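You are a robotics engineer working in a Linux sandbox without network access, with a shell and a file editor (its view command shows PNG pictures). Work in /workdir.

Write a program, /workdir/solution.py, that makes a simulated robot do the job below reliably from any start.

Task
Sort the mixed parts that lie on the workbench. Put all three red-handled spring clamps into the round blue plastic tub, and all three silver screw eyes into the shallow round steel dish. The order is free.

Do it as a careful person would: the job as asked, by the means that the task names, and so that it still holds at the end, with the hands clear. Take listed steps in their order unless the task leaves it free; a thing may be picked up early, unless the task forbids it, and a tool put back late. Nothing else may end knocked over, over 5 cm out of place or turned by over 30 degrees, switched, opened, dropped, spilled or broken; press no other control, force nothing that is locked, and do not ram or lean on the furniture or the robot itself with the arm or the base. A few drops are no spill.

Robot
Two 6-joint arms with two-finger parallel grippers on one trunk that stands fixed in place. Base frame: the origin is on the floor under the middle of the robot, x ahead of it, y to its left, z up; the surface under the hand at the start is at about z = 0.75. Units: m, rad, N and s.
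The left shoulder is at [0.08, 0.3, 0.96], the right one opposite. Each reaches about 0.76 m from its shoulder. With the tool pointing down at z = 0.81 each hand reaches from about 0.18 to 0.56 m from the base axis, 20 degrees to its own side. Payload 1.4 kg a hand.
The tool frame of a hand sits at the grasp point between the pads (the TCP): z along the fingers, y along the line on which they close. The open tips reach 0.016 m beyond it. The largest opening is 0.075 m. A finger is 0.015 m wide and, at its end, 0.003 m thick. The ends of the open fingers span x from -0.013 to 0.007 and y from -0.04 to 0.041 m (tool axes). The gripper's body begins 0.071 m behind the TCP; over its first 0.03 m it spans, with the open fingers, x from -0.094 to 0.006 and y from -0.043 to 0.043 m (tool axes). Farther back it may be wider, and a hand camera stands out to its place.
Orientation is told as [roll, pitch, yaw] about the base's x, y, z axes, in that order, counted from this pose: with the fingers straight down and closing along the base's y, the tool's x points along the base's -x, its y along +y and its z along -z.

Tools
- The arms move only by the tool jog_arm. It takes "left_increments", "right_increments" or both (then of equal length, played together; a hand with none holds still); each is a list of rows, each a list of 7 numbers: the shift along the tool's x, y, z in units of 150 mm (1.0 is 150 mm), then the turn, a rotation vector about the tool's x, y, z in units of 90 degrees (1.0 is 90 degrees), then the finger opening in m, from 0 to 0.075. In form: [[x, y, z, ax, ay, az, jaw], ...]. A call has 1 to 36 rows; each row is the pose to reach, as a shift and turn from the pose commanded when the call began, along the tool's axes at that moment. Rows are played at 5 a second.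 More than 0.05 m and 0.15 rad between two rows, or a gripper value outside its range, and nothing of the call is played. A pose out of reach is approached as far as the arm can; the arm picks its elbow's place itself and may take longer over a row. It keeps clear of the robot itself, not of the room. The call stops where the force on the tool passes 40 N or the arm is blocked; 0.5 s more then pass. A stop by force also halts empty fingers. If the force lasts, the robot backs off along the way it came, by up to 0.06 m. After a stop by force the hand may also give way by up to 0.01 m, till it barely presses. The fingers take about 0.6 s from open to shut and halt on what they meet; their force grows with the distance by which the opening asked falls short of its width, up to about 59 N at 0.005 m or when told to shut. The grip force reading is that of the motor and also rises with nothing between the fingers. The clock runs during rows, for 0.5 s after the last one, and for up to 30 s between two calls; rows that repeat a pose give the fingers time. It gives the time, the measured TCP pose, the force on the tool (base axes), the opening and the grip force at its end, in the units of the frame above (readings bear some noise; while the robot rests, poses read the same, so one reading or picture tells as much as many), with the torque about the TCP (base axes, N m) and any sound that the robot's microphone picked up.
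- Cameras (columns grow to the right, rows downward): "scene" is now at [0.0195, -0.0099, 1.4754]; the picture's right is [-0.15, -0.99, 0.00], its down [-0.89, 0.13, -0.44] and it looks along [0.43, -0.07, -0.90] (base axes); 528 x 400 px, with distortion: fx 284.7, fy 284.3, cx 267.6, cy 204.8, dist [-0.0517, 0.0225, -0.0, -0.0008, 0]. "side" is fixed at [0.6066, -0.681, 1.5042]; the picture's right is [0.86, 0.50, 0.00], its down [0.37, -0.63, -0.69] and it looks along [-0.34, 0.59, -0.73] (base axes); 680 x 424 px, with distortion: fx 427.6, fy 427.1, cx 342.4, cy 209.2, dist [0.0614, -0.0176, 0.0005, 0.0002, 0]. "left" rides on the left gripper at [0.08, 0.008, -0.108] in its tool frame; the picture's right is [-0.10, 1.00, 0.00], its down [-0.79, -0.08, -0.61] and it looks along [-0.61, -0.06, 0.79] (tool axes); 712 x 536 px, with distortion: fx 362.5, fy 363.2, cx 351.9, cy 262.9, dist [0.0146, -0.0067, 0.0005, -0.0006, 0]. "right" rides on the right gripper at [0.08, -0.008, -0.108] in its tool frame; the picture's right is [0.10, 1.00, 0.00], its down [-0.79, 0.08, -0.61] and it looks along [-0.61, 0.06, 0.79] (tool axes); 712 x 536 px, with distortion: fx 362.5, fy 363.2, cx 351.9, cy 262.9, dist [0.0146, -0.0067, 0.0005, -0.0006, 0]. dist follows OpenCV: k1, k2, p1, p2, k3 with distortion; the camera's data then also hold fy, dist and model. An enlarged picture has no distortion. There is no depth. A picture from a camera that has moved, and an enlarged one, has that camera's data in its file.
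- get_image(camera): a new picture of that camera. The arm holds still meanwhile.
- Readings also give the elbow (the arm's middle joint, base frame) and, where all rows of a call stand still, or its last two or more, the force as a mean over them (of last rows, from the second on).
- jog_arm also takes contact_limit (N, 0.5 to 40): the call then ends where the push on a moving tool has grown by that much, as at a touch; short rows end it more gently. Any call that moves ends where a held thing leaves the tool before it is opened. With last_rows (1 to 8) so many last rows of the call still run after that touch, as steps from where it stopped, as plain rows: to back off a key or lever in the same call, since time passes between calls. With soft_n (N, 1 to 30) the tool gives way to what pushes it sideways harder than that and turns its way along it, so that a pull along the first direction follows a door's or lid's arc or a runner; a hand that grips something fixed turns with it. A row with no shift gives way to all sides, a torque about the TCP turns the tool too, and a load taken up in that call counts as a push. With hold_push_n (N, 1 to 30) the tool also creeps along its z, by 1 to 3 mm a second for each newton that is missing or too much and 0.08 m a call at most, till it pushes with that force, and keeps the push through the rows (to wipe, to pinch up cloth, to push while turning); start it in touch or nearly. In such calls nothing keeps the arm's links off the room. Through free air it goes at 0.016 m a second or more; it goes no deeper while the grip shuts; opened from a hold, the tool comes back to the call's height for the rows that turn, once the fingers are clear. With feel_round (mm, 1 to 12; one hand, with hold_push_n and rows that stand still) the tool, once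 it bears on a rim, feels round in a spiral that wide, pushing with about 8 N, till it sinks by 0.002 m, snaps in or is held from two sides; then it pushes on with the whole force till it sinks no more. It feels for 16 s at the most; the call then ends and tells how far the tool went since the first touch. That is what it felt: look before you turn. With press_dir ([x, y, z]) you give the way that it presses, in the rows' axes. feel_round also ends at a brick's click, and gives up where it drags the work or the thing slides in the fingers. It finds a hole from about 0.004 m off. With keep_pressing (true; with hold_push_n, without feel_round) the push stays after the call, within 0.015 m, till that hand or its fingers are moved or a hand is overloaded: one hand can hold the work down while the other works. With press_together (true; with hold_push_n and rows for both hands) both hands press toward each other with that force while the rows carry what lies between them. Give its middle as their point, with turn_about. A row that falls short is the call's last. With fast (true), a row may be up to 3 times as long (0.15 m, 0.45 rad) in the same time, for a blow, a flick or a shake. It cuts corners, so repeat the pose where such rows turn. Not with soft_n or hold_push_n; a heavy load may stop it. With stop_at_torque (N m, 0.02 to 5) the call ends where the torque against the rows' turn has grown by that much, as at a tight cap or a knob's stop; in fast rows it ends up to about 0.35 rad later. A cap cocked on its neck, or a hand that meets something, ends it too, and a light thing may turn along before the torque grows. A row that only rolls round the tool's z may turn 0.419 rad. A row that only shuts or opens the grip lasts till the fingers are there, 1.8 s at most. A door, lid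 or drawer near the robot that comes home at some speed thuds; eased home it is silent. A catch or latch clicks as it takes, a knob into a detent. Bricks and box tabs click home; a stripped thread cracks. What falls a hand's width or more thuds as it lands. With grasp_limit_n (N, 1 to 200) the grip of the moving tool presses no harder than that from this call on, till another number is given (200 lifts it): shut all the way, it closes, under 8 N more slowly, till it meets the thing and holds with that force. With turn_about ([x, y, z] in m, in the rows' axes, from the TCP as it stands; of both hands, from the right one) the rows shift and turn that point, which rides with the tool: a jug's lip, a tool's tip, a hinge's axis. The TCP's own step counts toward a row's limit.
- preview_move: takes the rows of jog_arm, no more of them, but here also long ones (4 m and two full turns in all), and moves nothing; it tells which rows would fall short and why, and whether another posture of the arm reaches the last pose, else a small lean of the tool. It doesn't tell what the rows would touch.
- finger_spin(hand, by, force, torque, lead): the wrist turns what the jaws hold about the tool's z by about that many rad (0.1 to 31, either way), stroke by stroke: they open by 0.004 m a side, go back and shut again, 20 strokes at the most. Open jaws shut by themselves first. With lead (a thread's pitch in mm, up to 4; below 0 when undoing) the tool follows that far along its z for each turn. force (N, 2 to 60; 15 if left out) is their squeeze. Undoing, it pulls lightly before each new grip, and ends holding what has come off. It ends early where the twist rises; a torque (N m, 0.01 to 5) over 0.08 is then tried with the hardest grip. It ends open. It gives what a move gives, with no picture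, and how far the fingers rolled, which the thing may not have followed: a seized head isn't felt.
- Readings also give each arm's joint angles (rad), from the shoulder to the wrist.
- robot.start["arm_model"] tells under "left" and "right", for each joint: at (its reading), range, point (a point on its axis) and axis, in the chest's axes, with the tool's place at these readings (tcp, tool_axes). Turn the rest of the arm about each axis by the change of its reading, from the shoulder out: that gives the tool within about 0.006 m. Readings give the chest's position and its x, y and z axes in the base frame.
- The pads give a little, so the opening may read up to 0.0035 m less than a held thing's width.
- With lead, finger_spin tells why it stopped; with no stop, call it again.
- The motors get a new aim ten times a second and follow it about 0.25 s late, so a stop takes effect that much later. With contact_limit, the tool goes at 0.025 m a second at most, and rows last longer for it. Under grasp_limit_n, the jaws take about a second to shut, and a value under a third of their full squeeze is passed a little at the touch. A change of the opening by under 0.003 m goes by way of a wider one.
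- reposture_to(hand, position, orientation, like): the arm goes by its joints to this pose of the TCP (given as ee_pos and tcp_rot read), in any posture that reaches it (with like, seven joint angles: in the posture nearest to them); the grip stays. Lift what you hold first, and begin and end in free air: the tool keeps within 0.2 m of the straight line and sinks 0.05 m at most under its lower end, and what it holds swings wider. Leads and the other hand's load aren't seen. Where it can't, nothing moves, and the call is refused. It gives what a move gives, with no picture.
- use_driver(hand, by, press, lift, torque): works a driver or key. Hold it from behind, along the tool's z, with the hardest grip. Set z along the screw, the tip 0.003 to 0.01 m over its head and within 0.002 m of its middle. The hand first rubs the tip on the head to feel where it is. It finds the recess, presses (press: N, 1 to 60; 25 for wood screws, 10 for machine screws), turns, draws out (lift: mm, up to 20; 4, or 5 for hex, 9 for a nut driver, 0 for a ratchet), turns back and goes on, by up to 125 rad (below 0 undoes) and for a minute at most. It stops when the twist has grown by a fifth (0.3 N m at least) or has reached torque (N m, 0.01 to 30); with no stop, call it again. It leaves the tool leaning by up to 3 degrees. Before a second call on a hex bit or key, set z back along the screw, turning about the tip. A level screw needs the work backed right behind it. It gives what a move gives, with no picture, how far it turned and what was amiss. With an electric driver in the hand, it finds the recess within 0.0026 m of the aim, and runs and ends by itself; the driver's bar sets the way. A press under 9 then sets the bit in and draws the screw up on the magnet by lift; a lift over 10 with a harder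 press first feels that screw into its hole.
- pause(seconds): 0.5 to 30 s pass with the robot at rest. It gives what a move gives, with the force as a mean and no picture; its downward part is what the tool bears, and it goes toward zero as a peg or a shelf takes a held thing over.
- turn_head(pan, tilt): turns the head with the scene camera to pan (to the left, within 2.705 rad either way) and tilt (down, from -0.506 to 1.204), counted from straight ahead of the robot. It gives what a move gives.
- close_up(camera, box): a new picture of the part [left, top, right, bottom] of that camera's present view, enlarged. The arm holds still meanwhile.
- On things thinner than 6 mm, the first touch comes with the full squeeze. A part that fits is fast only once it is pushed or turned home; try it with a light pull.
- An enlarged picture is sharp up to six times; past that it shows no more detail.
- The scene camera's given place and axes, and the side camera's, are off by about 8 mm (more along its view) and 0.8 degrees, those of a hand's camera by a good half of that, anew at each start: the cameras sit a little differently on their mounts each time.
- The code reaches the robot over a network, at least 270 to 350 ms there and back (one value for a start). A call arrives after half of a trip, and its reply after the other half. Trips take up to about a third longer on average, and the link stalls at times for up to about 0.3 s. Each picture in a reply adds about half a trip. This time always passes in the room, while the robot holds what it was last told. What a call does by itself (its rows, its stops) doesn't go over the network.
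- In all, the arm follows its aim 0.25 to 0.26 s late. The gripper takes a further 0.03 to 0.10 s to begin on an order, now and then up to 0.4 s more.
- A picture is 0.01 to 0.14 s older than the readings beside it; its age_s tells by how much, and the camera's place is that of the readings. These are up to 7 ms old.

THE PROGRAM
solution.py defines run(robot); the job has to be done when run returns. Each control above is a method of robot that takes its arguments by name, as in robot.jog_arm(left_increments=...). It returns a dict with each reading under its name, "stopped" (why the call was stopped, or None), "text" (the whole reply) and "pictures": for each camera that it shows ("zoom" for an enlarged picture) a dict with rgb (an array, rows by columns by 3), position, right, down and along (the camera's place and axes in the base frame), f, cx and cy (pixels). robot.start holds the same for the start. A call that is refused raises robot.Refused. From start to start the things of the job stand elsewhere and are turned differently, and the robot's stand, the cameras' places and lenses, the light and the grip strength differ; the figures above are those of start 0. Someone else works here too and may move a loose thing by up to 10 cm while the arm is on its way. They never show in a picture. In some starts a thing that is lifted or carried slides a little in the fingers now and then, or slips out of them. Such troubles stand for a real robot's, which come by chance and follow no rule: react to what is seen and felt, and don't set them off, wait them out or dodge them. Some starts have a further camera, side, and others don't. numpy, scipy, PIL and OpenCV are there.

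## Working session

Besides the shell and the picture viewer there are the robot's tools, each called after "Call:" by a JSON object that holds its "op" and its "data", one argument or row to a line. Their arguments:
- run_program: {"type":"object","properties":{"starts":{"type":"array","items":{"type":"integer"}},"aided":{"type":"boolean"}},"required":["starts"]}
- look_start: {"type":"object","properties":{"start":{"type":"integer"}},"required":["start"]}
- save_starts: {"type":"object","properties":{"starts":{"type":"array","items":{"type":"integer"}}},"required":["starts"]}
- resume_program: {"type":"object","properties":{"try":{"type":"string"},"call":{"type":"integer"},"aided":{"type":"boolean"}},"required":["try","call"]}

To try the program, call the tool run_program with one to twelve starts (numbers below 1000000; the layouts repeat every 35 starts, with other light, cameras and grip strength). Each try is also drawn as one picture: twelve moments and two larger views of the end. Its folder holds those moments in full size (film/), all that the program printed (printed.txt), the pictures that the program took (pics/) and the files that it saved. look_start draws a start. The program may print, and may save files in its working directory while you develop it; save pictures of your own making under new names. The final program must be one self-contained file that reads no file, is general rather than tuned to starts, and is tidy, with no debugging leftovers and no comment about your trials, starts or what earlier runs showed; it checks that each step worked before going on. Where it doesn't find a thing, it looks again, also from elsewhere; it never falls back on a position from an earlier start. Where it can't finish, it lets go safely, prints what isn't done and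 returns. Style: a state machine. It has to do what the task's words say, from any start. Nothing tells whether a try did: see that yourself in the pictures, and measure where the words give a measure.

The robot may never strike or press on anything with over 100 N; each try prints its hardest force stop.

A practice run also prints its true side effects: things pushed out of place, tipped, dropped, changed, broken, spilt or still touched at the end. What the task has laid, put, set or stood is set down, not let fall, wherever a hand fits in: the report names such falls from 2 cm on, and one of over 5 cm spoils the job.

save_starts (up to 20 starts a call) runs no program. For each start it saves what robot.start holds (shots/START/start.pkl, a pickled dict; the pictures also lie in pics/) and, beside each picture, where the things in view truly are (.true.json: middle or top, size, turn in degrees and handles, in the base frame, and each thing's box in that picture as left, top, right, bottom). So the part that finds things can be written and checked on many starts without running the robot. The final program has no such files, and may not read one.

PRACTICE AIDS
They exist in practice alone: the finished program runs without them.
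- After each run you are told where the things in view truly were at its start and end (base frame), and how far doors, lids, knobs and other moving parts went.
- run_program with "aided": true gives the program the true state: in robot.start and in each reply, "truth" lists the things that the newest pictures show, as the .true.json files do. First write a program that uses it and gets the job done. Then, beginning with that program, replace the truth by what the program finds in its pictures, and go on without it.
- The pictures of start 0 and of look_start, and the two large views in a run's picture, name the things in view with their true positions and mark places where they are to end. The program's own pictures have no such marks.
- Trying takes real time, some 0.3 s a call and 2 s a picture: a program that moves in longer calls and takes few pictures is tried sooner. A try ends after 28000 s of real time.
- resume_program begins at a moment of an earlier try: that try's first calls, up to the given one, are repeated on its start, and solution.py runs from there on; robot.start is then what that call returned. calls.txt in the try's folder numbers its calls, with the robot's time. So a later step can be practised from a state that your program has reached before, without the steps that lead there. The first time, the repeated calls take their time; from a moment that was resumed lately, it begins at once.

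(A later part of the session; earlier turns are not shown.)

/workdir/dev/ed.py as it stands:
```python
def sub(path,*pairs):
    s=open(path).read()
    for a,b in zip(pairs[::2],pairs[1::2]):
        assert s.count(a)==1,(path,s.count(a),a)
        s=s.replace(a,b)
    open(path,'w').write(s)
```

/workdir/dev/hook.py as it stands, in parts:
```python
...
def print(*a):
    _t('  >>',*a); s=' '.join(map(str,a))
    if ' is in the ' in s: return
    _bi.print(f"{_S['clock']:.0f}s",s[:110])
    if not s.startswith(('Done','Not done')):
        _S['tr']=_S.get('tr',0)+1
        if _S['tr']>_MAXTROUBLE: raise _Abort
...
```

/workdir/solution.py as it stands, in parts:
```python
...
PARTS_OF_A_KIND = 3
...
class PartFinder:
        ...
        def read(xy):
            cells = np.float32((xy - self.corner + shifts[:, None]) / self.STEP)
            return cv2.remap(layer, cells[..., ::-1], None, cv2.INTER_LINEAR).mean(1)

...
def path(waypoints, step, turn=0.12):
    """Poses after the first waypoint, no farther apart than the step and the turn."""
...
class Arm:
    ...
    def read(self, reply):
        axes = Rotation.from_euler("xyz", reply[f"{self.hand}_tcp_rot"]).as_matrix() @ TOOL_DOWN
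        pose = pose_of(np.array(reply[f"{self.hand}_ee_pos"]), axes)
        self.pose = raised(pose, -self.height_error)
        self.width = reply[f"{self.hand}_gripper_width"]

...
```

```bash
cd /workdir; cat src/60_plan.py src/70_states.py
```

```text
# ----------------------------------------------------------------------------------------------
# Choosing how to take a part and how to set it down
# ----------------------------------------------------------------------------------------------

HOVER = 0.03
NEARBY = 0.16
SIGHT_LINE = polyline([(0, 0, -0.004), (0.08, 0, -0.124 - HOVER)], 0.01)
TILTS = (-0.3, -0.1, 0.1, 0.22, 0.34, 0.46, 0.58, 0.7)
STANCES = box(np.add.outer((0, np.pi), (0, 0.25, -0.25, 0.5, -0.5)).ravel(), TILTS[:-1],
              (0, 0.15, -0.15, 0.3, -0.3))


def shortage(gap, wanted):
    return (np.maximum(wanted - gap, 0) / wanted) ** 2


def cheapest(arm, costs, *pose_sets):
    """The index of the cheapest option whose poses the arm reaches with a little to spare."""
    order = np.argsort(costs)[:np.isfinite(costs).sum()]
    for first in range(0, len(order), 150):
        batch = order[first:first + 150]
        for poses in pose_sets:
            stretched = poses[batch]
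            stretched[:, :2] += 0.018 * heading(arm.kinematics.bearing(stretched[:, :2]))
            batch = batch[arm.kinematics.reaches(stretched)] if len(batch) else batch
        if len(batch):
            return batch[0]
    return None


@dataclass(frozen=True, eq=False)
class Grasp:
    arm: Arm
    part: Part
    hold: Hold
    stance: np.ndarray      # twist against the hold's faces, tilt and lean; or rows of these
    opening: float
    cost: float = 0.0

    @property
    def pose(self):
        """The hand's pose with the lower fingertip on the surface."""
        twist, tilt, lean = self.stance.T
        xy = self.part.xy + turned(np.array(self.hold.xy), self.part.yaw)
        bearing = self.arm.kinematics.bearing(xy)
        yaw = bearing + wrap(self.part.yaw + self.hold.angle + twist - bearing)
        z = self.part.z + self.opening / 2 * np.abs(np.sin(lean))
        return np.stack(np.broadcast_arrays(*xy, z, yaw, tilt, lean), axis=-1)

    @property
    def look(self):
        return drawn_back(self.pose, self.part.z + TRAVEL_Z - BENCH_Z)

    @property
    def load(self):
        """The part's points in tool axes once the fingers have centred and squared it."""
        square = replace(self, stance=np.array([np.pi * round(self.stance[0] / np.pi),
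                                                self.stance[1], 0])).pose
        return (self.part.points[::3] - square[:3]) @ tool_axes(square)


def plan_hold(scene, arm, part, hold, biases, near):
    """The best way to take the part by this hold, given a bias for each of the stances."""
    twist, tilt, lean = STANCES.T
    inside = scene.vessel_at(part.xy)
    # A far vessel is reached with a tilted hand, in which the part should still be about level.
    to_vessel = distance(scene.vessels[part.kind.vessel], arm.kinematics.base)
    level_tilt = np.interp(to_vessel, (0.45, 0.52), (0.12, 0.32))
    # Fingers that are much tilted and also askew can squeeze a part out from between them.
    askew, overtilt = np.abs(np.sin(twist)), np.maximum(np.abs(tilt - 0.12) - 0.22, 0)
    plain = (biases + hold.cost + 1.2 * np.abs(tilt - level_tilt) + 8 * lean ** 2
             + 5 * askew ** 2 + 20 * overtilt ** 2 + 30 * overtilt * askew)
    options = [Grasp(arm, part, hold, STANCES, opening) for opening in hold.openings]
    costs = []
    for option in options:
        poses, cloud = option.pose, hand_cloud(option.opening)
        room = np.minimum(scene.room(poses, cloud, part.z, inside), scene.wrist_room(arm, poses))
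        cost = (plain + 70 * option.opening * np.abs(lean) + 3 * shortage(room, 0.018)
                + 1.5 * shortage(scene.room_by_parts(poses, cloud), 0.012)
                + 0.8 * (scene.room(poses, SIGHT_LINE, part.z, inside) < 0)
                + 0.15 * np.abs(poses[:, 3] - arm.kinematics.bearing(part.xy)))
        if near is not None:
            cost += 0.6 * np.abs(poses[:, 3:] - near[3:]).sum(1)
        costs.extend(np.where(room > -0.004, cost, np.inf))
    best = cheapest(arm, np.array(costs), np.vstack([option.pose for option in options]),
                    np.vstack([option.look for option in options]))
    if best is None:
        return None
    option, stance = divmod(best, len(STANCES))
    return replace(options[option], stance=STANCES[stance], cost=costs[best])


def plan_grasp(scene, arm, part, setbacks, near=None):
    """The best way for the arm to take the part, or None.

    Each setback makes another way likelier; near favours ways close to that pose."""
    dice = np.random.default_rng(setbacks)
    best = None
    for hold in part.shape.holds:
        biases = 0.5 * setbacks * (dice.random(len(STANCES)) + dice.random())
        if best is None or best.cost > hold.cost + 0.3:
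            grasp = plan_hold(scene, arm, part, hold, biases, near)
            if grasp and (best is None or grasp.cost < best.cost):
                best = grasp
    return best


@dataclass(frozen=True, eq=False)
class Release:
    vessel: Vessel          # None for the bench
    pose: np.ndarray
    cost: float

    @property
    def floor_z(self):
        return self.vessel.floor_z if self.vessel else BENCH_Z

    @property
    def look(self):
        return with_z(self.pose, TRAVEL_Z)


def plan_release(scene, grasp, vessel, spots, spot_costs, heights=(0,), tilts=TILTS[2:]):
    """The best pose for setting the held part down at one of the spots, or None."""
    arm = grasp.arm
    floor_z = vessel.floor_z if vessel else BENCH_Z
    options = box(range(len(spots)), heights, (0, 0.6, -0.6), tilts)
    spot, (height, turn, tilt) = options[:, 0].astype(int), options[:, 1:].T
    poses = np.column_stack([spots[spot], floor_z + height,
                             arm.kinematics.bearing(spots[spot]) + turn, tilt, 0 * tilt])
    cloud = np.vstack([hand_cloud(grasp.hold.openings[-1]), grasp.load])
    room = np.minimum(scene.room(poses, cloud, floor_z, vessel), scene.wrist_room(arm, poses))
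    costs = (spot_costs[spot] + 120 * height + np.abs(turn) + 0.5 * np.abs(tilt - grasp.stance[1])
             + shortage(room, 0.005) + 0.5 * shortage(room, 0.015)
             + 3 * shortage(scene.room_by_parts(poses, cloud), 0.02))
    costs[room < 0] = np.inf
    best = cheapest(arm, costs, poses, with_z(poses, TRAVEL_Z))
    return None if best is None else Release(vessel, poses[best], costs[best])


def plan_into_vessel(scene, grasp, count):
    """How to set the part down in its vessel, which holds count others."""
    vessel = grasp.part.kind.vessel
    centre = scene.vessels[vessel]
    bearing = grasp.arm.kinematics.bearing(centre)
    if vessel is TUB:
        # The gripper's body is wider than the tub, so the tips stop short of the floor.
        offsets = grid(((-0.012, 0.028), (0, 1e-3)), 0.002).reshape(-1, 2)
        lowest = np.interp(count, (0, 1, 2), (0.0185, 0.0215, 0.029))
        lane, heights, tilts = 0, lowest + np.array([0, 0.003, 0.006, 0.011]), TILTS[4:]
    else:
        offsets = grid(((-0.018, 0.019), (-0.018, 0.019)), 0.006).reshape(-1, 2)
        lane, heights, tilts = (0.018, -0.018, 0)[count % PARTS_OF_A_KIND], (0, 0.015), TILTS[2:]
    return plan_release(scene, grasp, vessel, centre + turned(offsets, bearing),
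                        15 * np.abs(offsets[:, 1] - lane), heights, tilts)


def plan_onto_bench(scene, grasp):
    """A free place on the bench, as far as possible within reach of both arms."""
    spots = grid(((0.3, 0.52), (-0.42, 0.43)), 0.035).reshape(-1, 2)
    spots = spots[scene.lookup(scene.to_edge, spots) > 0.05]
    crowding = shortage(scene.room(np.pad(at_height(spots, BENCH_Z), ((0, 0), (0, 3))),
                                   np.zeros((1, 3))), 0.07)
    return plan_release(scene, grasp, None, spots,
                        8 * distance(spots, np.array([0.36, 0])) + 4 * crowding)


def plan_lookout(scene, arm, xy):
    """A pose from which the arm's camera has a free view of the bench at xy, or None."""
    turn, tilt = box(np.linspace(-1.6, 1.6, 9), (-0.2, 0, 0.2, 0.4, 0.6)).T
    aimed = np.column_stack([np.tile([*xy, BENCH_Z], (len(turn), 1)),
                             arm.kinematics.bearing(xy) + turn, tilt, 0 * tilt])
    poses = drawn_back(aimed, TRAVEL_Z + 0.03)
    sight = polyline([(0, 0, -0.004), (0.08, 0, -0.28)], 0.01)
    room = np.minimum(scene.room(poses, hand_cloud(FULLY_OPEN)), scene.wrist_room(arm, poses))
    costs = 0.2 * np.abs(turn) + np.abs(tilt) + shortage(scene.room(aimed, sight), 0.02)
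    best = cheapest(arm, np.where(room > 0.025, costs, np.inf), poses)
    return None if best is None else poses[best]


# ----------------------------------------------------------------------------------------------
# The state machine
# ----------------------------------------------------------------------------------------------

class State(enum.Enum):
    SURVEY = enum.auto()        # map the bench with the head camera
    CHOOSE = enum.auto()        # pick the next part, the arm and the grasp
    SEARCH = enum.auto()        # look for what is missing with a hand camera
    APPROACH = enum.auto()      # go over the part and find it again
    DESCEND = enum.auto()       # come down until the fingertips stand astride it
    GRIP = enum.auto()          # shut the fingers and lift
    CARRY = enum.auto()         # go over the vessel and find it again
    RELOCATE = enum.auto()      # stand back and find the vessel with the head camera
    SET_ASIDE = enum.auto()     # go over a free place on the bench instead
    ENTER = enum.auto()         # come down to the vessel's mouth, watching that it stays put
    LOWER = enum.auto()         # set the part down
    LET_GO = enum.auto()        # open the fingers and draw back
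    RECOVER = enum.auto()       # get clear after a move that was stopped or refused
    FINISH = enum.auto()        # clear the hands and report
    DONE = enum.auto()


class Sorter:
    MOST_STEPS = 1000
    MOST_SURVEYS = 30
    MOST_SETBACKS = 5           # with a part that stays in one place
    MOST_REPEATS = 4            # of steps within one try

    def __init__(self, robot):
        self.robot = robot
        self.arms = [Arm(robot, "right"), Arm(robot, "left")]
        self.arm = self.arms[0]     # the one at work
        robot.turn_head(pan=0, tilt=1.05)
        self.head = Camera(robot.get_image(camera="scene")["pictures"]["scene"])
        self.scene = self.grasp = self.release = None
        self.sorted = dict.fromkeys(KINDS, 0)
        self.setbacks = []          # the parts as they lay when a try on them failed
        self.lookouts = None        # places still to be searched
        self.surveys = self.alignments = self.repeats = 0

    def run(self):
        state = State.SURVEY
        for _ in range(self.MOST_STEPS):
            if state is State.DONE:
                break
            try:
                state = getattr(self, state.name.lower())()
            except Exception as trouble:    # a stop, a refused call or anything unforeseen
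                print(f"Trouble in {state.name}: {trouble}")
                self.repeats += 1
                state = State.RECOVER if self.repeats <= 4 * self.MOST_REPEATS else State.DONE
        self.report()

    # -- helpers -------------------------------------------------------------------------------

    def setback(self, reason):
        """Ends a try whose hand is empty."""
        print(f"{self.grasp.part.kind.name}: {reason}")
        self.setbacks.append(self.grasp.part)
        self.grasp = self.lookouts = None
        return State.SURVEY

    def setbacks_with(self, part):
        return sum(other.kind is part.kind and distance(other.xy, part.xy) < 0.035
                   for other in self.setbacks)

    def may_repeat(self):
        self.repeats += 1
        return self.repeats <= self.MOST_REPEATS

    def candidates(self):
        """The sure parts, and doubtful ones for as many as are still missing."""
        found = []
        for kind in KINDS:
            parts = [part for part in self.scene.parts if part.kind is kind
                     and self.setbacks_with(part) < (self.MOST_SETBACKS
                                                     if part.score > kind.scores[1] else 2)]
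            parts.sort(key=lambda part: -part.score)
            found += [part for rank, part in enumerate(parts) if part.score > kind.scores[1]
                      or rank < PARTS_OF_A_KIND - self.sorted[kind]]
        return found

    def top_view(self):
        """The bench from above, joined from three enlarged pictures of the head camera."""
        tiles = []
        for y in (-0.42, -0.06, 0.3):
            near, far = self.head.pixels([(x, y, BENCH_Z) for x in WORK_AREA[0]])
            half = self.head.size / self.head.size[1] * (near[1] - far[1]) / 2
            frame = np.clip([(near + far) / 2 - half, (near + far) / 2 + half], 0, self.head.size)
            reply = self.robot.close_up(camera="scene", box=frame.astype(int).ravel().tolist())
            tiles.append({**reply["pictures"]["zoom"], "position": self.head.origin})
        return View(joined_picture(tiles))

    def align_map(self, offset):
        """Takes in that a hand's camera sees a thing this far from where the map has it."""
        self.scene.shift(offset)
        if not self.repeats:
            self.alignments += 1
            self.head.origin[:2] += offset / self.alignments

    def bring_out(self, arm):
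        if arm is not self.arm:
            self.arm.park()
        self.arm = arm
        arm.unpark()

    def travel(self, goal):
        """Crosses the bench above everything low, with a detour if the post is in the way."""
        arm = self.arm
        poses = np.vstack([arm.aim, path([arm.aim, goal], 0.02)])
        room = np.minimum(self.scene.room(poses, hand_cloud(arm.opening)),
                          self.scene.wrist_room(arm, poses))
        if room.min() < min(0.015, room[0] - 0.002, room[-1] - 0.002):
            arm.move(arm.standby, goal)
        else:
            arm.move(goal)

    def find_again(self, view, part, reach):
        """The parts of its kind around where the part was, the likeliest to be it first."""
        if TUB in self.scene.vessels:
            view = view.without(TUB.outline(self.scene.vessels[TUB]))
        parts = find_parts(view, part.kind, around(part.xy, reach + 0.055), part.z)
        return sorted((seen for seen in parts if distance(seen.xy, part.xy) < reach),
                      key=lambda seen: distance(seen.xy, part.xy) - 0.08 * seen.score
                      + 0.03 * abs(wrap(seen.yaw - part.yaw)))

    def track(self, reach):
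        """Takes a fresh look at the part about to be gripped; tells whether it is there."""
        seen = track_part(self.arm.look(), self.grasp.part, reach)
        if seen:
            self.grasp = replace(self.grasp, part=seen)
        return seen is not None

    def look_past_load(self):
        view = self.arm.look()
        return view.without(carried(self.grasp.load, self.arm.pose), 12)

    def report(self):
        for kind, count in self.sorted.items():
            missing = PARTS_OF_A_KIND - count
            if missing > 0:
                print(f"Not done: {missing} of the {kind.name}s wasn't seen to be set down "
                      f"in the {kind.vessel.name}")
            else:
                print(f"Done: the {kind.name}s are in the {kind.vessel.name}")

    # -- states --------------------------------------------------------------------------------

    def survey(self):
        self.surveys += 1
        if self.surveys > self.MOST_SURVEYS:
            return State.FINISH
        for arm in self.arms:
            arm.park()
        self.scene = Scene(self.top_view(), self.scene.vessels if self.scene else {})
        self.repeats = 0
        return State.CHOOSE

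    def choose(self):
        plans = []
        parts = [part for part in self.candidates() if part.kind.vessel in self.scene.vessels]
        for part in sorted(parts, key=lambda part: (self.setbacks_with(part), part.xy[0])):
            setbacks = self.setbacks_with(part)
            for arm in self.arms:
                if distance(part.xy, arm.kinematics.base) > 0.68:
                    continue
                grasp = plan_grasp(self.scene, arm, part, setbacks)
                if grasp:
                    release = plan_into_vessel(self.scene, grasp, self.sorted[part.kind])
                    plans.append((grasp.cost + setbacks + (release.cost if release else 8), grasp))
            if any(cost < 3.5 for cost, _ in plans):
                break
        if not plans:
            done = min(self.sorted.values()) >= PARTS_OF_A_KIND
            return State.FINISH if done else State.SEARCH
        self.grasp = min(plans, key=lambda plan: plan[0])[1]
        return State.APPROACH

    def search(self):
        scene = self.scene
        if self.lookouts is None:
            behind = [xy + (vessel.radius + 0.025) * heading(np.arctan2(xy[1], xy[0]))
                      for vessel, xy in scene.vessels.items()]
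            self.lookouts = behind + [np.array([0.45, y]) for y in (-0.42, -0.18, 0.1, 0.38)]
        if not self.lookouts:
            return State.FINISH
        xy = self.lookouts.pop(0)
        for arm in sorted(self.arms, key=lambda arm: distance(xy, arm.kinematics.base)):
            pose = plan_lookout(scene, arm, xy)
            if pose is not None:
                self.bring_out(arm)
                arm.opening = FULLY_OPEN
                self.travel(pose)
                view, area = arm.look(), around(xy, 0.2)
                scene.find_vessels(view, area)
                seen = [part for part in scene.find_loose_parts(view, area)
                        if part.score > part.kind.scores[1]]
                scene.parts = seen + [part for part in scene.parts if not any(
                    distance(part.xy, other.xy) < 0.035 for other in seen)]
                break
        return State.CHOOSE

    def approach(self):
        scene, arm, part = self.scene, self.grasp.arm, self.grasp.part
        self.bring_out(arm)
        if not arm.can_follow(self.grasp.look, self.grasp.pose):
            return self.setback("the arm can't take the planned pose")
        arm.opening = FULLY_OPEN
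        self.travel(self.grasp.look)
        view = arm.look()
        seen = self.find_again(view, part, 0.075)
        if not seen or seen[0].score < part.kind.scores[1] - 0.1:
            return self.setback("it isn't where it was seen")
        offset = seen[0].xy - part.xy
        lies_alike = abs(np.sin(seen[0].yaw - part.yaw)) < 0.4
        if not (self.setbacks_with(part) or (lies_alike and np.linalg.norm(offset) < 0.045)):
            return self.setback("it seems to have been moved")
        if lies_alike:
            self.align_map(offset)
        scene.find_vessels(view, around(part.xy, NEARBY))
        scene.parts = seen + [other for other in scene.parts if other.kind is not part.kind
                              or distance(other.xy, seen[0].xy) > 0.05]
        grasp = plan_grasp(scene, arm, seen[0], self.setbacks_with(part), near=arm.aim)
        if grasp is None:
            return self.setback("there is no room to take it")
        self.grasp = grasp
        change = np.abs(grasp.look - arm.aim)
        if (change[:3].max() > 0.05 or change[3:].max() > 0.35) and self.may_repeat():
            return State.APPROACH
        return State.DESCEND

    def descend(self):
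        arm = self.arm
        arm.opening = self.grasp.opening
        arm.move(self.grasp.look)
        moved = self.scene.find_vessels(arm.look(), around(self.grasp.part.xy, NEARBY))
        if moved > 0.015 and self.may_repeat():
            return State.APPROACH
        arm.move(raised(self.grasp.pose, HOVER), step=0.01)
        if not self.track(0.021) and not self.setbacks_with(self.grasp.part):
            return self.setback("it isn't where it was a moment ago")
        miss = with_z(self.grasp.pose - arm.pose, 0)
        for attempt in range(4):
            if attempt:
                # The joints' friction holds the hand back, so freeing the tips takes a high lift.
                arm.move(raised(arm.aim, 2 * HOVER), raised(arm.aim, 1.3 * HOVER), step=0.015)
            arm.move(arm.aim + miss, step=0.004)
            error = arm.touch_down(self.grasp.pose[2])
            if abs(error) > 0.02:
                return self.setback("the fingertips didn't find the surface")
            arm.correct_height(error)
            self.track(0.012)
            miss = with_z(self.grasp.pose - arm.pose, 0)
            ahead, aside = np.abs(turned(miss[:2], -arm.pose[3])) - 0.0007 * attempt
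            if abs(miss[3]) > 0.4:
                return self.setback("it doesn't lie as it was seen to")
            if ahead < self.grasp.hold.leeway and aside < min(0.006, 0.25 * arm.opening):
                return State.GRIP
        return self.setback("the fingers didn't come to stand astride it")

    def grip(self):
        arm, grasp, hold = self.arm, self.grasp, self.grasp.hold
        if grasp.stance[2] and arm.opening > hold.openings[-1]:
            # On a leaning hand the lower fingertip rises as the fingers close.
            arm.set_fingers(hold.openings[-1])
            arm.touch_down(arm.pose[2])
        arm.set_fingers(0)
        if not hold.widths[0] < arm.width < hold.widths[1]:
            arm.set_fingers(grasp.opening)
            return self.setback("the fingers didn't get a good hold")
        top = grasp.look
        if self.scene.lookup(self.scene.to_edge, top[:2]) < 0.05:
            top[:2] = arm.aim[:2]
        arm.move(raised(arm.aim, HOVER), top, step=0.02)
        self.repeats = 0
        return State.CARRY if arm.holds else self.setback("it slipped out while being lifted")

    def carry(self):
        scene, arm, kind = self.scene, self.arm, self.grasp.part.kind
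        release = plan_into_vessel(scene, self.grasp, self.sorted[kind])
        if release is None:
            return State.SET_ASIDE
        self.travel(release.look)
        if not arm.holds:
            return self.setback("it slipped out while being carried")
        expected = scene.vessels[kind.vessel]
        centre = find_vessel(self.look_past_load(), kind.vessel, around(expected, 0.12))
        if centre is None or distance(centre[:2], expected) > 0.07:
            print(f"The {kind.vessel.name} isn't where it was seen")
            return State.RELOCATE if self.may_repeat() else State.SET_ASIDE
        scene.vessels[kind.vessel] = centre[:2]
        if distance(centre[:2], expected) > 0.035:
            return State.CARRY if self.may_repeat() else State.SET_ASIDE
        arm.correct_height(centre[2] - kind.vessel.edge_z)
        self.release = plan_into_vessel(scene, self.grasp, self.sorted[kind])
        return State.ENTER if self.release else State.SET_ASIDE

    def relocate(self):
        self.travel(self.arm.standby)
        self.scene.find_vessels(self.top_view(), WORK_AREA)
        return State.CARRY

    def set_aside(self):
        self.release = plan_onto_bench(self.scene, self.grasp) or Release(None, self.grasp.pose, 0)
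        self.setbacks.append(self.grasp.part)
        self.travel(self.release.look)
        self.arm.move(raised(self.release.pose, 0.05), step=0.01)
        return State.LOWER

    def enter(self):
        arm, pose, vessel = self.arm, self.release.pose, self.release.vessel
        expected = self.scene.vessels[vessel]
        gate = raised(pose, 0.045)
        if vessel is TUB:
            gate[:3] = *expected, TUB.rim_z - 0.006
        centre = None
        for stop in (with_z(gate, TRAVEL_Z), gate):
            arm.move(stop, step=0.008)
            seen = fit_rim(self.look_past_load(), vessel, expected)
            if seen is not None and distance(seen[:2], expected) < 0.01:
                centre, expected = seen, seen[:2]
            elif centre is None or not self.repeats:
                print(f"The {vessel.name} isn't where it was a moment ago")
                arm.rise()
                return State.CARRY if self.may_repeat() else State.SET_ASIDE
        shift = centre[:2] - self.scene.vessels[vessel]
        if vessel is TUB:
            shift -= 0.006 * heading(pose[3])   # the fingers need more room ahead as they open
        self.release = replace(self.release, pose=pose + np.r_[shift, 0, 0, 0, 0])
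        arm.correct_height(centre[2] - vessel.edge_z)
        return State.LOWER

    def lower(self):
        arm, pose = self.arm, self.release.pose
        if self.release.vessel is TUB:
            arm.sink_to(raised(pose, 0.014))
            arm.sink_to(pose)
        else:
            arm.sink_to(raised(pose, 0.02))
            arm.touch_down(self.release.floor_z)
        if not arm.holds:
            return self.setback("it slipped out while being lowered")
        if arm.pose[2] > self.release.floor_z + 0.047:
            raise Stopped("something is in the way")
        return State.LET_GO

    def let_go(self):
        arm, kind, vessel = self.arm, self.grasp.part.kind, self.release.vessel
        arm.set_fingers(max(self.grasp.hold.openings[-1], arm.width + 0.009) + 0.002 * self.repeats)
        arm.rise()
        arm.set_fingers(0)
        if arm.holds:
            raise Stopped("the part stayed between the fingers")
        if vessel:
            arm.set_fingers(FULLY_OPEN)
            centre = find_vessel(arm.look(), vessel, around(self.release.pose[:2], 0.05))
            if centre is None:
                return self.setback(f"the {vessel.name} isn't seen where it was let go")
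            self.sorted[kind] += 1
            print(f"{kind.name} {self.sorted[kind]} is in the {vessel.name}")
        self.grasp = self.lookouts = None
        return State.SURVEY

    def recover(self):
        arm = self.arm
        if arm.holds and self.repeats > 2 * self.MOST_REPEATS:
            arm.touch_down(BENCH_Z)
            arm.set_fingers(self.grasp.opening)
        arm.rise()
        if arm.holds:
            return State.CARRY if self.repeats <= self.MOST_REPEATS else State.SET_ASIDE
        return self.setback("the try was broken off") if self.grasp else State.SURVEY

    def finish(self):
        for arm in self.arms:
            arm.park()
        return State.DONE


def run(robot):
    Sorter(robot).run()
```

```bash
cd /workdir; ls runs | tail -14; for s in 72 80; do echo == $s; cat runs/017_start$s/printed.txt; ls runs/017_start$s; cut -c1-110 runs/017_start$s/calls.txt | awk '{print $0}' | grep -n reposture | head -40; done
```

```text
016_start18
016_start4
017_start70
017_start71
017_start72
017_start75
017_start76
017_start77
017_start80
017_start82
017_start84
017_start86
017_start87
017_start89
== 72
screw eye 1 is in the dish
spring clamp 1 is in the tub
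spring clamp 2 is in the tub
screw eye 2 is in the dish
screw eye 3 is in the dish
spring clamp 3 is in the tub
Done: the spring clamps are in the tub
Done: the screw eyes are in the dish
calls.txt
film
film.png
pics
printed.txt
solution.py
4:4 6.4 s reposture_to
6:6 10.9 s reposture_to
10:10 19.6 s reposture_to
41:41 77.5 s reposture_to
45:45 86.6 s reposture_to
72:72 133.4 s reposture_to
76:76 141.0 s reposture_to
102:102 190.9 s reposture_to
106:106 198.2 s reposture_to
137:137 251.7 s reposture_to
141:141 258.7 s reposture_to
172:172 318.1 s reposture_to
176:176 331.1 s reposture_to
207:207 387.4 s reposture_to
211:211 394.2 s reposture_to
242:242 447.5 s reposture_to
== 80
screw eye 1 is in the dish
spring clamp 1 is in the tub
screw eye 2 is in the dish
spring clamp 2 is in the tub
screw eye 3 is in the dish
spring clamp 3 is in the tub
Done: the spring clamps are in the tub
Done: the screw eyes are in the dish
calls.txt
film
film.png
pics
printed.txt
solution.py
4:4 6.8 s reposture_to
6:6 11.2 s reposture_to
10:10 19.6 s reposture_to
31:31 65.2 s reposture_to
35:35 74.6 s reposture_to
62:62 125.2 s reposture_to
66:66 132.6 s reposture_to
97:97 186.5 s reposture_to
101:101 193.1 s reposture_to
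132:132 250.5 s reposture_to
136:136 259.2 s reposture_to
167:167 312.9 s reposture_to
171:171 321.1 s reposture_to
202:202 378.0 s reposture_to
206:206 384.7 s reposture_to
237:237 438.1 s reposture_to
```

View /workdir/runs/017_start72/film.png

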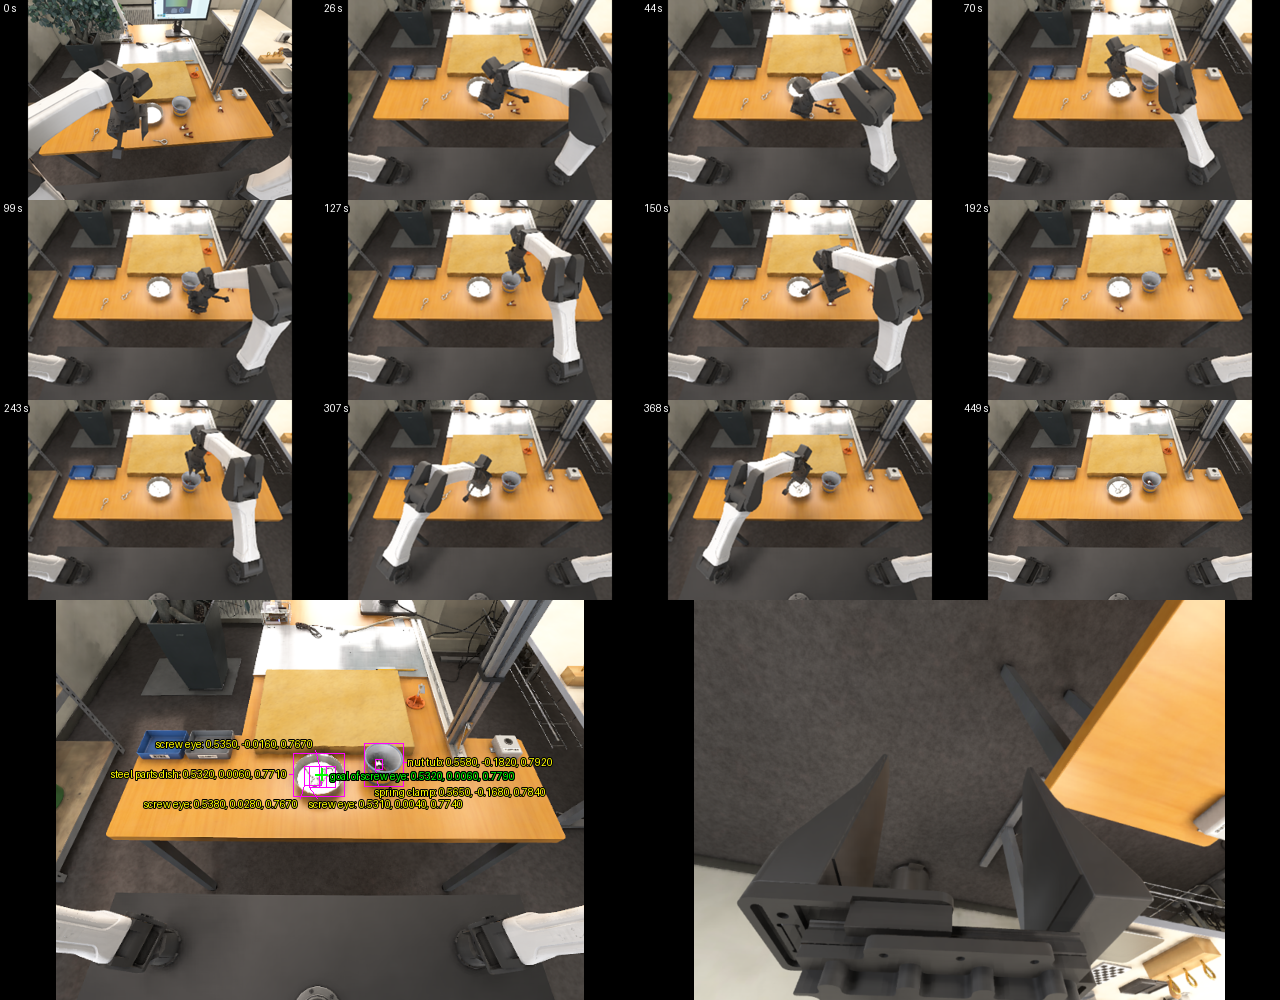

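```bash
cd /workdir; sed -n 130,175p runs/017_start72/calls.txt | cut -c1-200; echo; sed -n 1,35p runs/017_start80/calls.txt | cut -c1-200
```

```text
130 239.4 s jog_arm
131 240.9 s jog_arm
132 243.1 s jog_arm
133 244.6 s jog_arm
134 246.3 s jog_arm
135 246.6 s get_image
136 249.8 s jog_arm
137 251.7 s reposture_to
138 252.0 s close_up
139 252.5 s close_up
140 253.1 s close_up
141 258.7 s reposture_to
142 259.2 s preview_move
143 260.9 s jog_arm
144 261.3 s get_image
145 263.1 s jog_arm
146 263.4 s get_image
147 266.9 s jog_arm
148 267.4 s get_image
149 268.7 s jog_arm
150 273.2 s jog_arm
151 273.5 s get_image
152 276.0 s jog_arm
153 277.5 s jog_arm
154 281.8 s jog_arm
155 282.1 s get_image
156 283.9 s jog_arm
157 286.4 s jog_arm
158 290.6 s jog_arm
159 291.0 s get_image
160 295.1 s jog_arm
161 295.5 s get_image
162 298.4 s jog_arm
163 298.7 s get_image
164 301.2 s jog_arm
165 305.1 s jog_arm
166 306.6 s jog_arm
167 309.0 s jog_arm
168 310.5 s jog_arm
169 312.2 s jog_arm
170 312.6 s get_image
171 316.2 s jog_arm
172 318.1 s reposture_to
173 318.5 s close_up
174 319.1 s close_up
175 319.6 s close_up

1 1.7 s turn_head
2 2.0 s get_image
3 4.7 s jog_arm
4 6.8 s reposture_to
5 9.3 s jog_arm
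6 11.2 s reposture_to
7 11.6 s close_up
8 12.2 s close_up
9 12.7 s close_up
10 19.6 s reposture_to
11 20.1 s preview_move
12 22.2 s jog_arm
13 22.6 s get_image
14 25.3 s jog_arm
15 25.7 s get_image
16 28.9 s jog_arm
17 29.3 s get_image
18 30.8 s jog_arm
19 35.3 s jog_arm
20 35.7 s get_image
21 37.9 s jog_arm
22 40.4 s jog_arm
23 45.6 s jog_arm
24 48.2 s jog_arm
25 50.8 s jog_arm
26 54.5 s jog_arm
27 56.0 s jog_arm
28 58.5 s jog_arm
29 60.0 s jog_arm
30 63.3 s jog_arm
31 65.2 s reposture_to
32 65.6 s close_up
33 66.2 s close_up
34 66.7 s close_up
35 74.6 s reposture_to
```

```bash
cd /workdir; python3 - <<'E'
import ast,re
src=open('solution.py').read()
t=ast.parse(src)
names=set()
for n in ast.walk(t):
    if isinstance(n,(ast.FunctionDef,ast.ClassDef)): names.add(n.name)
    if isinstance(n,ast.Assign):
        for x in n.targets:
            for y in ast.walk(x):
                if isinstance(y,ast.Name): names.add(y.id)
                if isinstance(y,ast.Attribute): names.add(y.attr)
    if isinstance(n,ast.AnnAssign): names.add(n.target.id)
    if isinstance(n,(ast.Import,ast.ImportFrom)):
        for a in n.names: names.add(a.asname or a.name)
for nm in sorted(names):
    if len(re.findall(r'\b'+nm+r'\b',src))<2: print('once:',nm)
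E
cat dev/build.sh; cat dev/ed.py; grep -n "while " solution.py
```

```text
once: INTER_NEAREST
once: approach
once: carry
once: choose
once: descend
once: enter
once: finish
once: let_go
once: recover
once: relocate
once: set_aside
once: survey
#!/bin/sh
# dev/build.sh [final | faults "['a','b']" | with FILE]
cd /workdir
case "$1" in
final) cat src/*.py > solution.py;;
faults) (cat src/*.py dev/hook.py; sed "s/FAULTLIST/$2/" dev/faults.py) > solution.py;;
with) cat src/*.py dev/hook.py "$2" > solution.py;;
*) cat src/*.py dev/hook.py > solution.py;;
esac
python -c "import solution"
def sub(path,*pairs):
    s=open(path).read()
    for a,b in zip(pairs[::2],pairs[1::2]):
        assert s.count(a)==1,(path,s.count(a),a)
        s=s.replace(a,b)
    open(path,'w').write(s)
1358:        return State.CARRY if arm.holds else self.setback("it slipped out while being lifted")
1367:            return self.setback("it slipped out while being carried")
1424:            return self.setback("it slipped out while being lowered")
```

```bash
cd /workdir; cp -r src dev/src_run017; python3 - <<'E'
import sys; sys.path.insert(0,'dev')
from ed import sub
sub('src/70_states.py',
'''            missing = PARTS_OF_A_KIND - count
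            if missing > 0:
                print(f"Not done: {missing} of the {kind.name}s wasn't seen to be set down "
                      f"in the {kind.vessel.name}")
''',
'''            if count < PARTS_OF_A_KIND:
                print(f"Not done: set down {count} of the {PARTS_OF_A_KIND} {kind.name}s "
                      f"in the {kind.vessel.name}")
''',
'''class Sorter:
    MOST_STEPS''',
'''class Sorter:
    """Each state is a method of the same name that returns the next state."""

    MOST_STEPS''')
E
dev/build.sh final; diff solution.py runs/017_start70/solution.py
```

```text
1106,1107d1105
<     """Each state is a method of the same name that returns the next state."""
< 
1224,1225c1222,1224
<             if count < PARTS_OF_A_KIND:
<                 print(f"Not done: set down {count} of the {PARTS_OF_A_KIND} {kind.name}s "
---
>             missing = PARTS_OF_A_KIND - count
>             if missing > 0:
>                 print(f"Not done: {missing} of the {kind.name}s wasn't seen to be set down "
```

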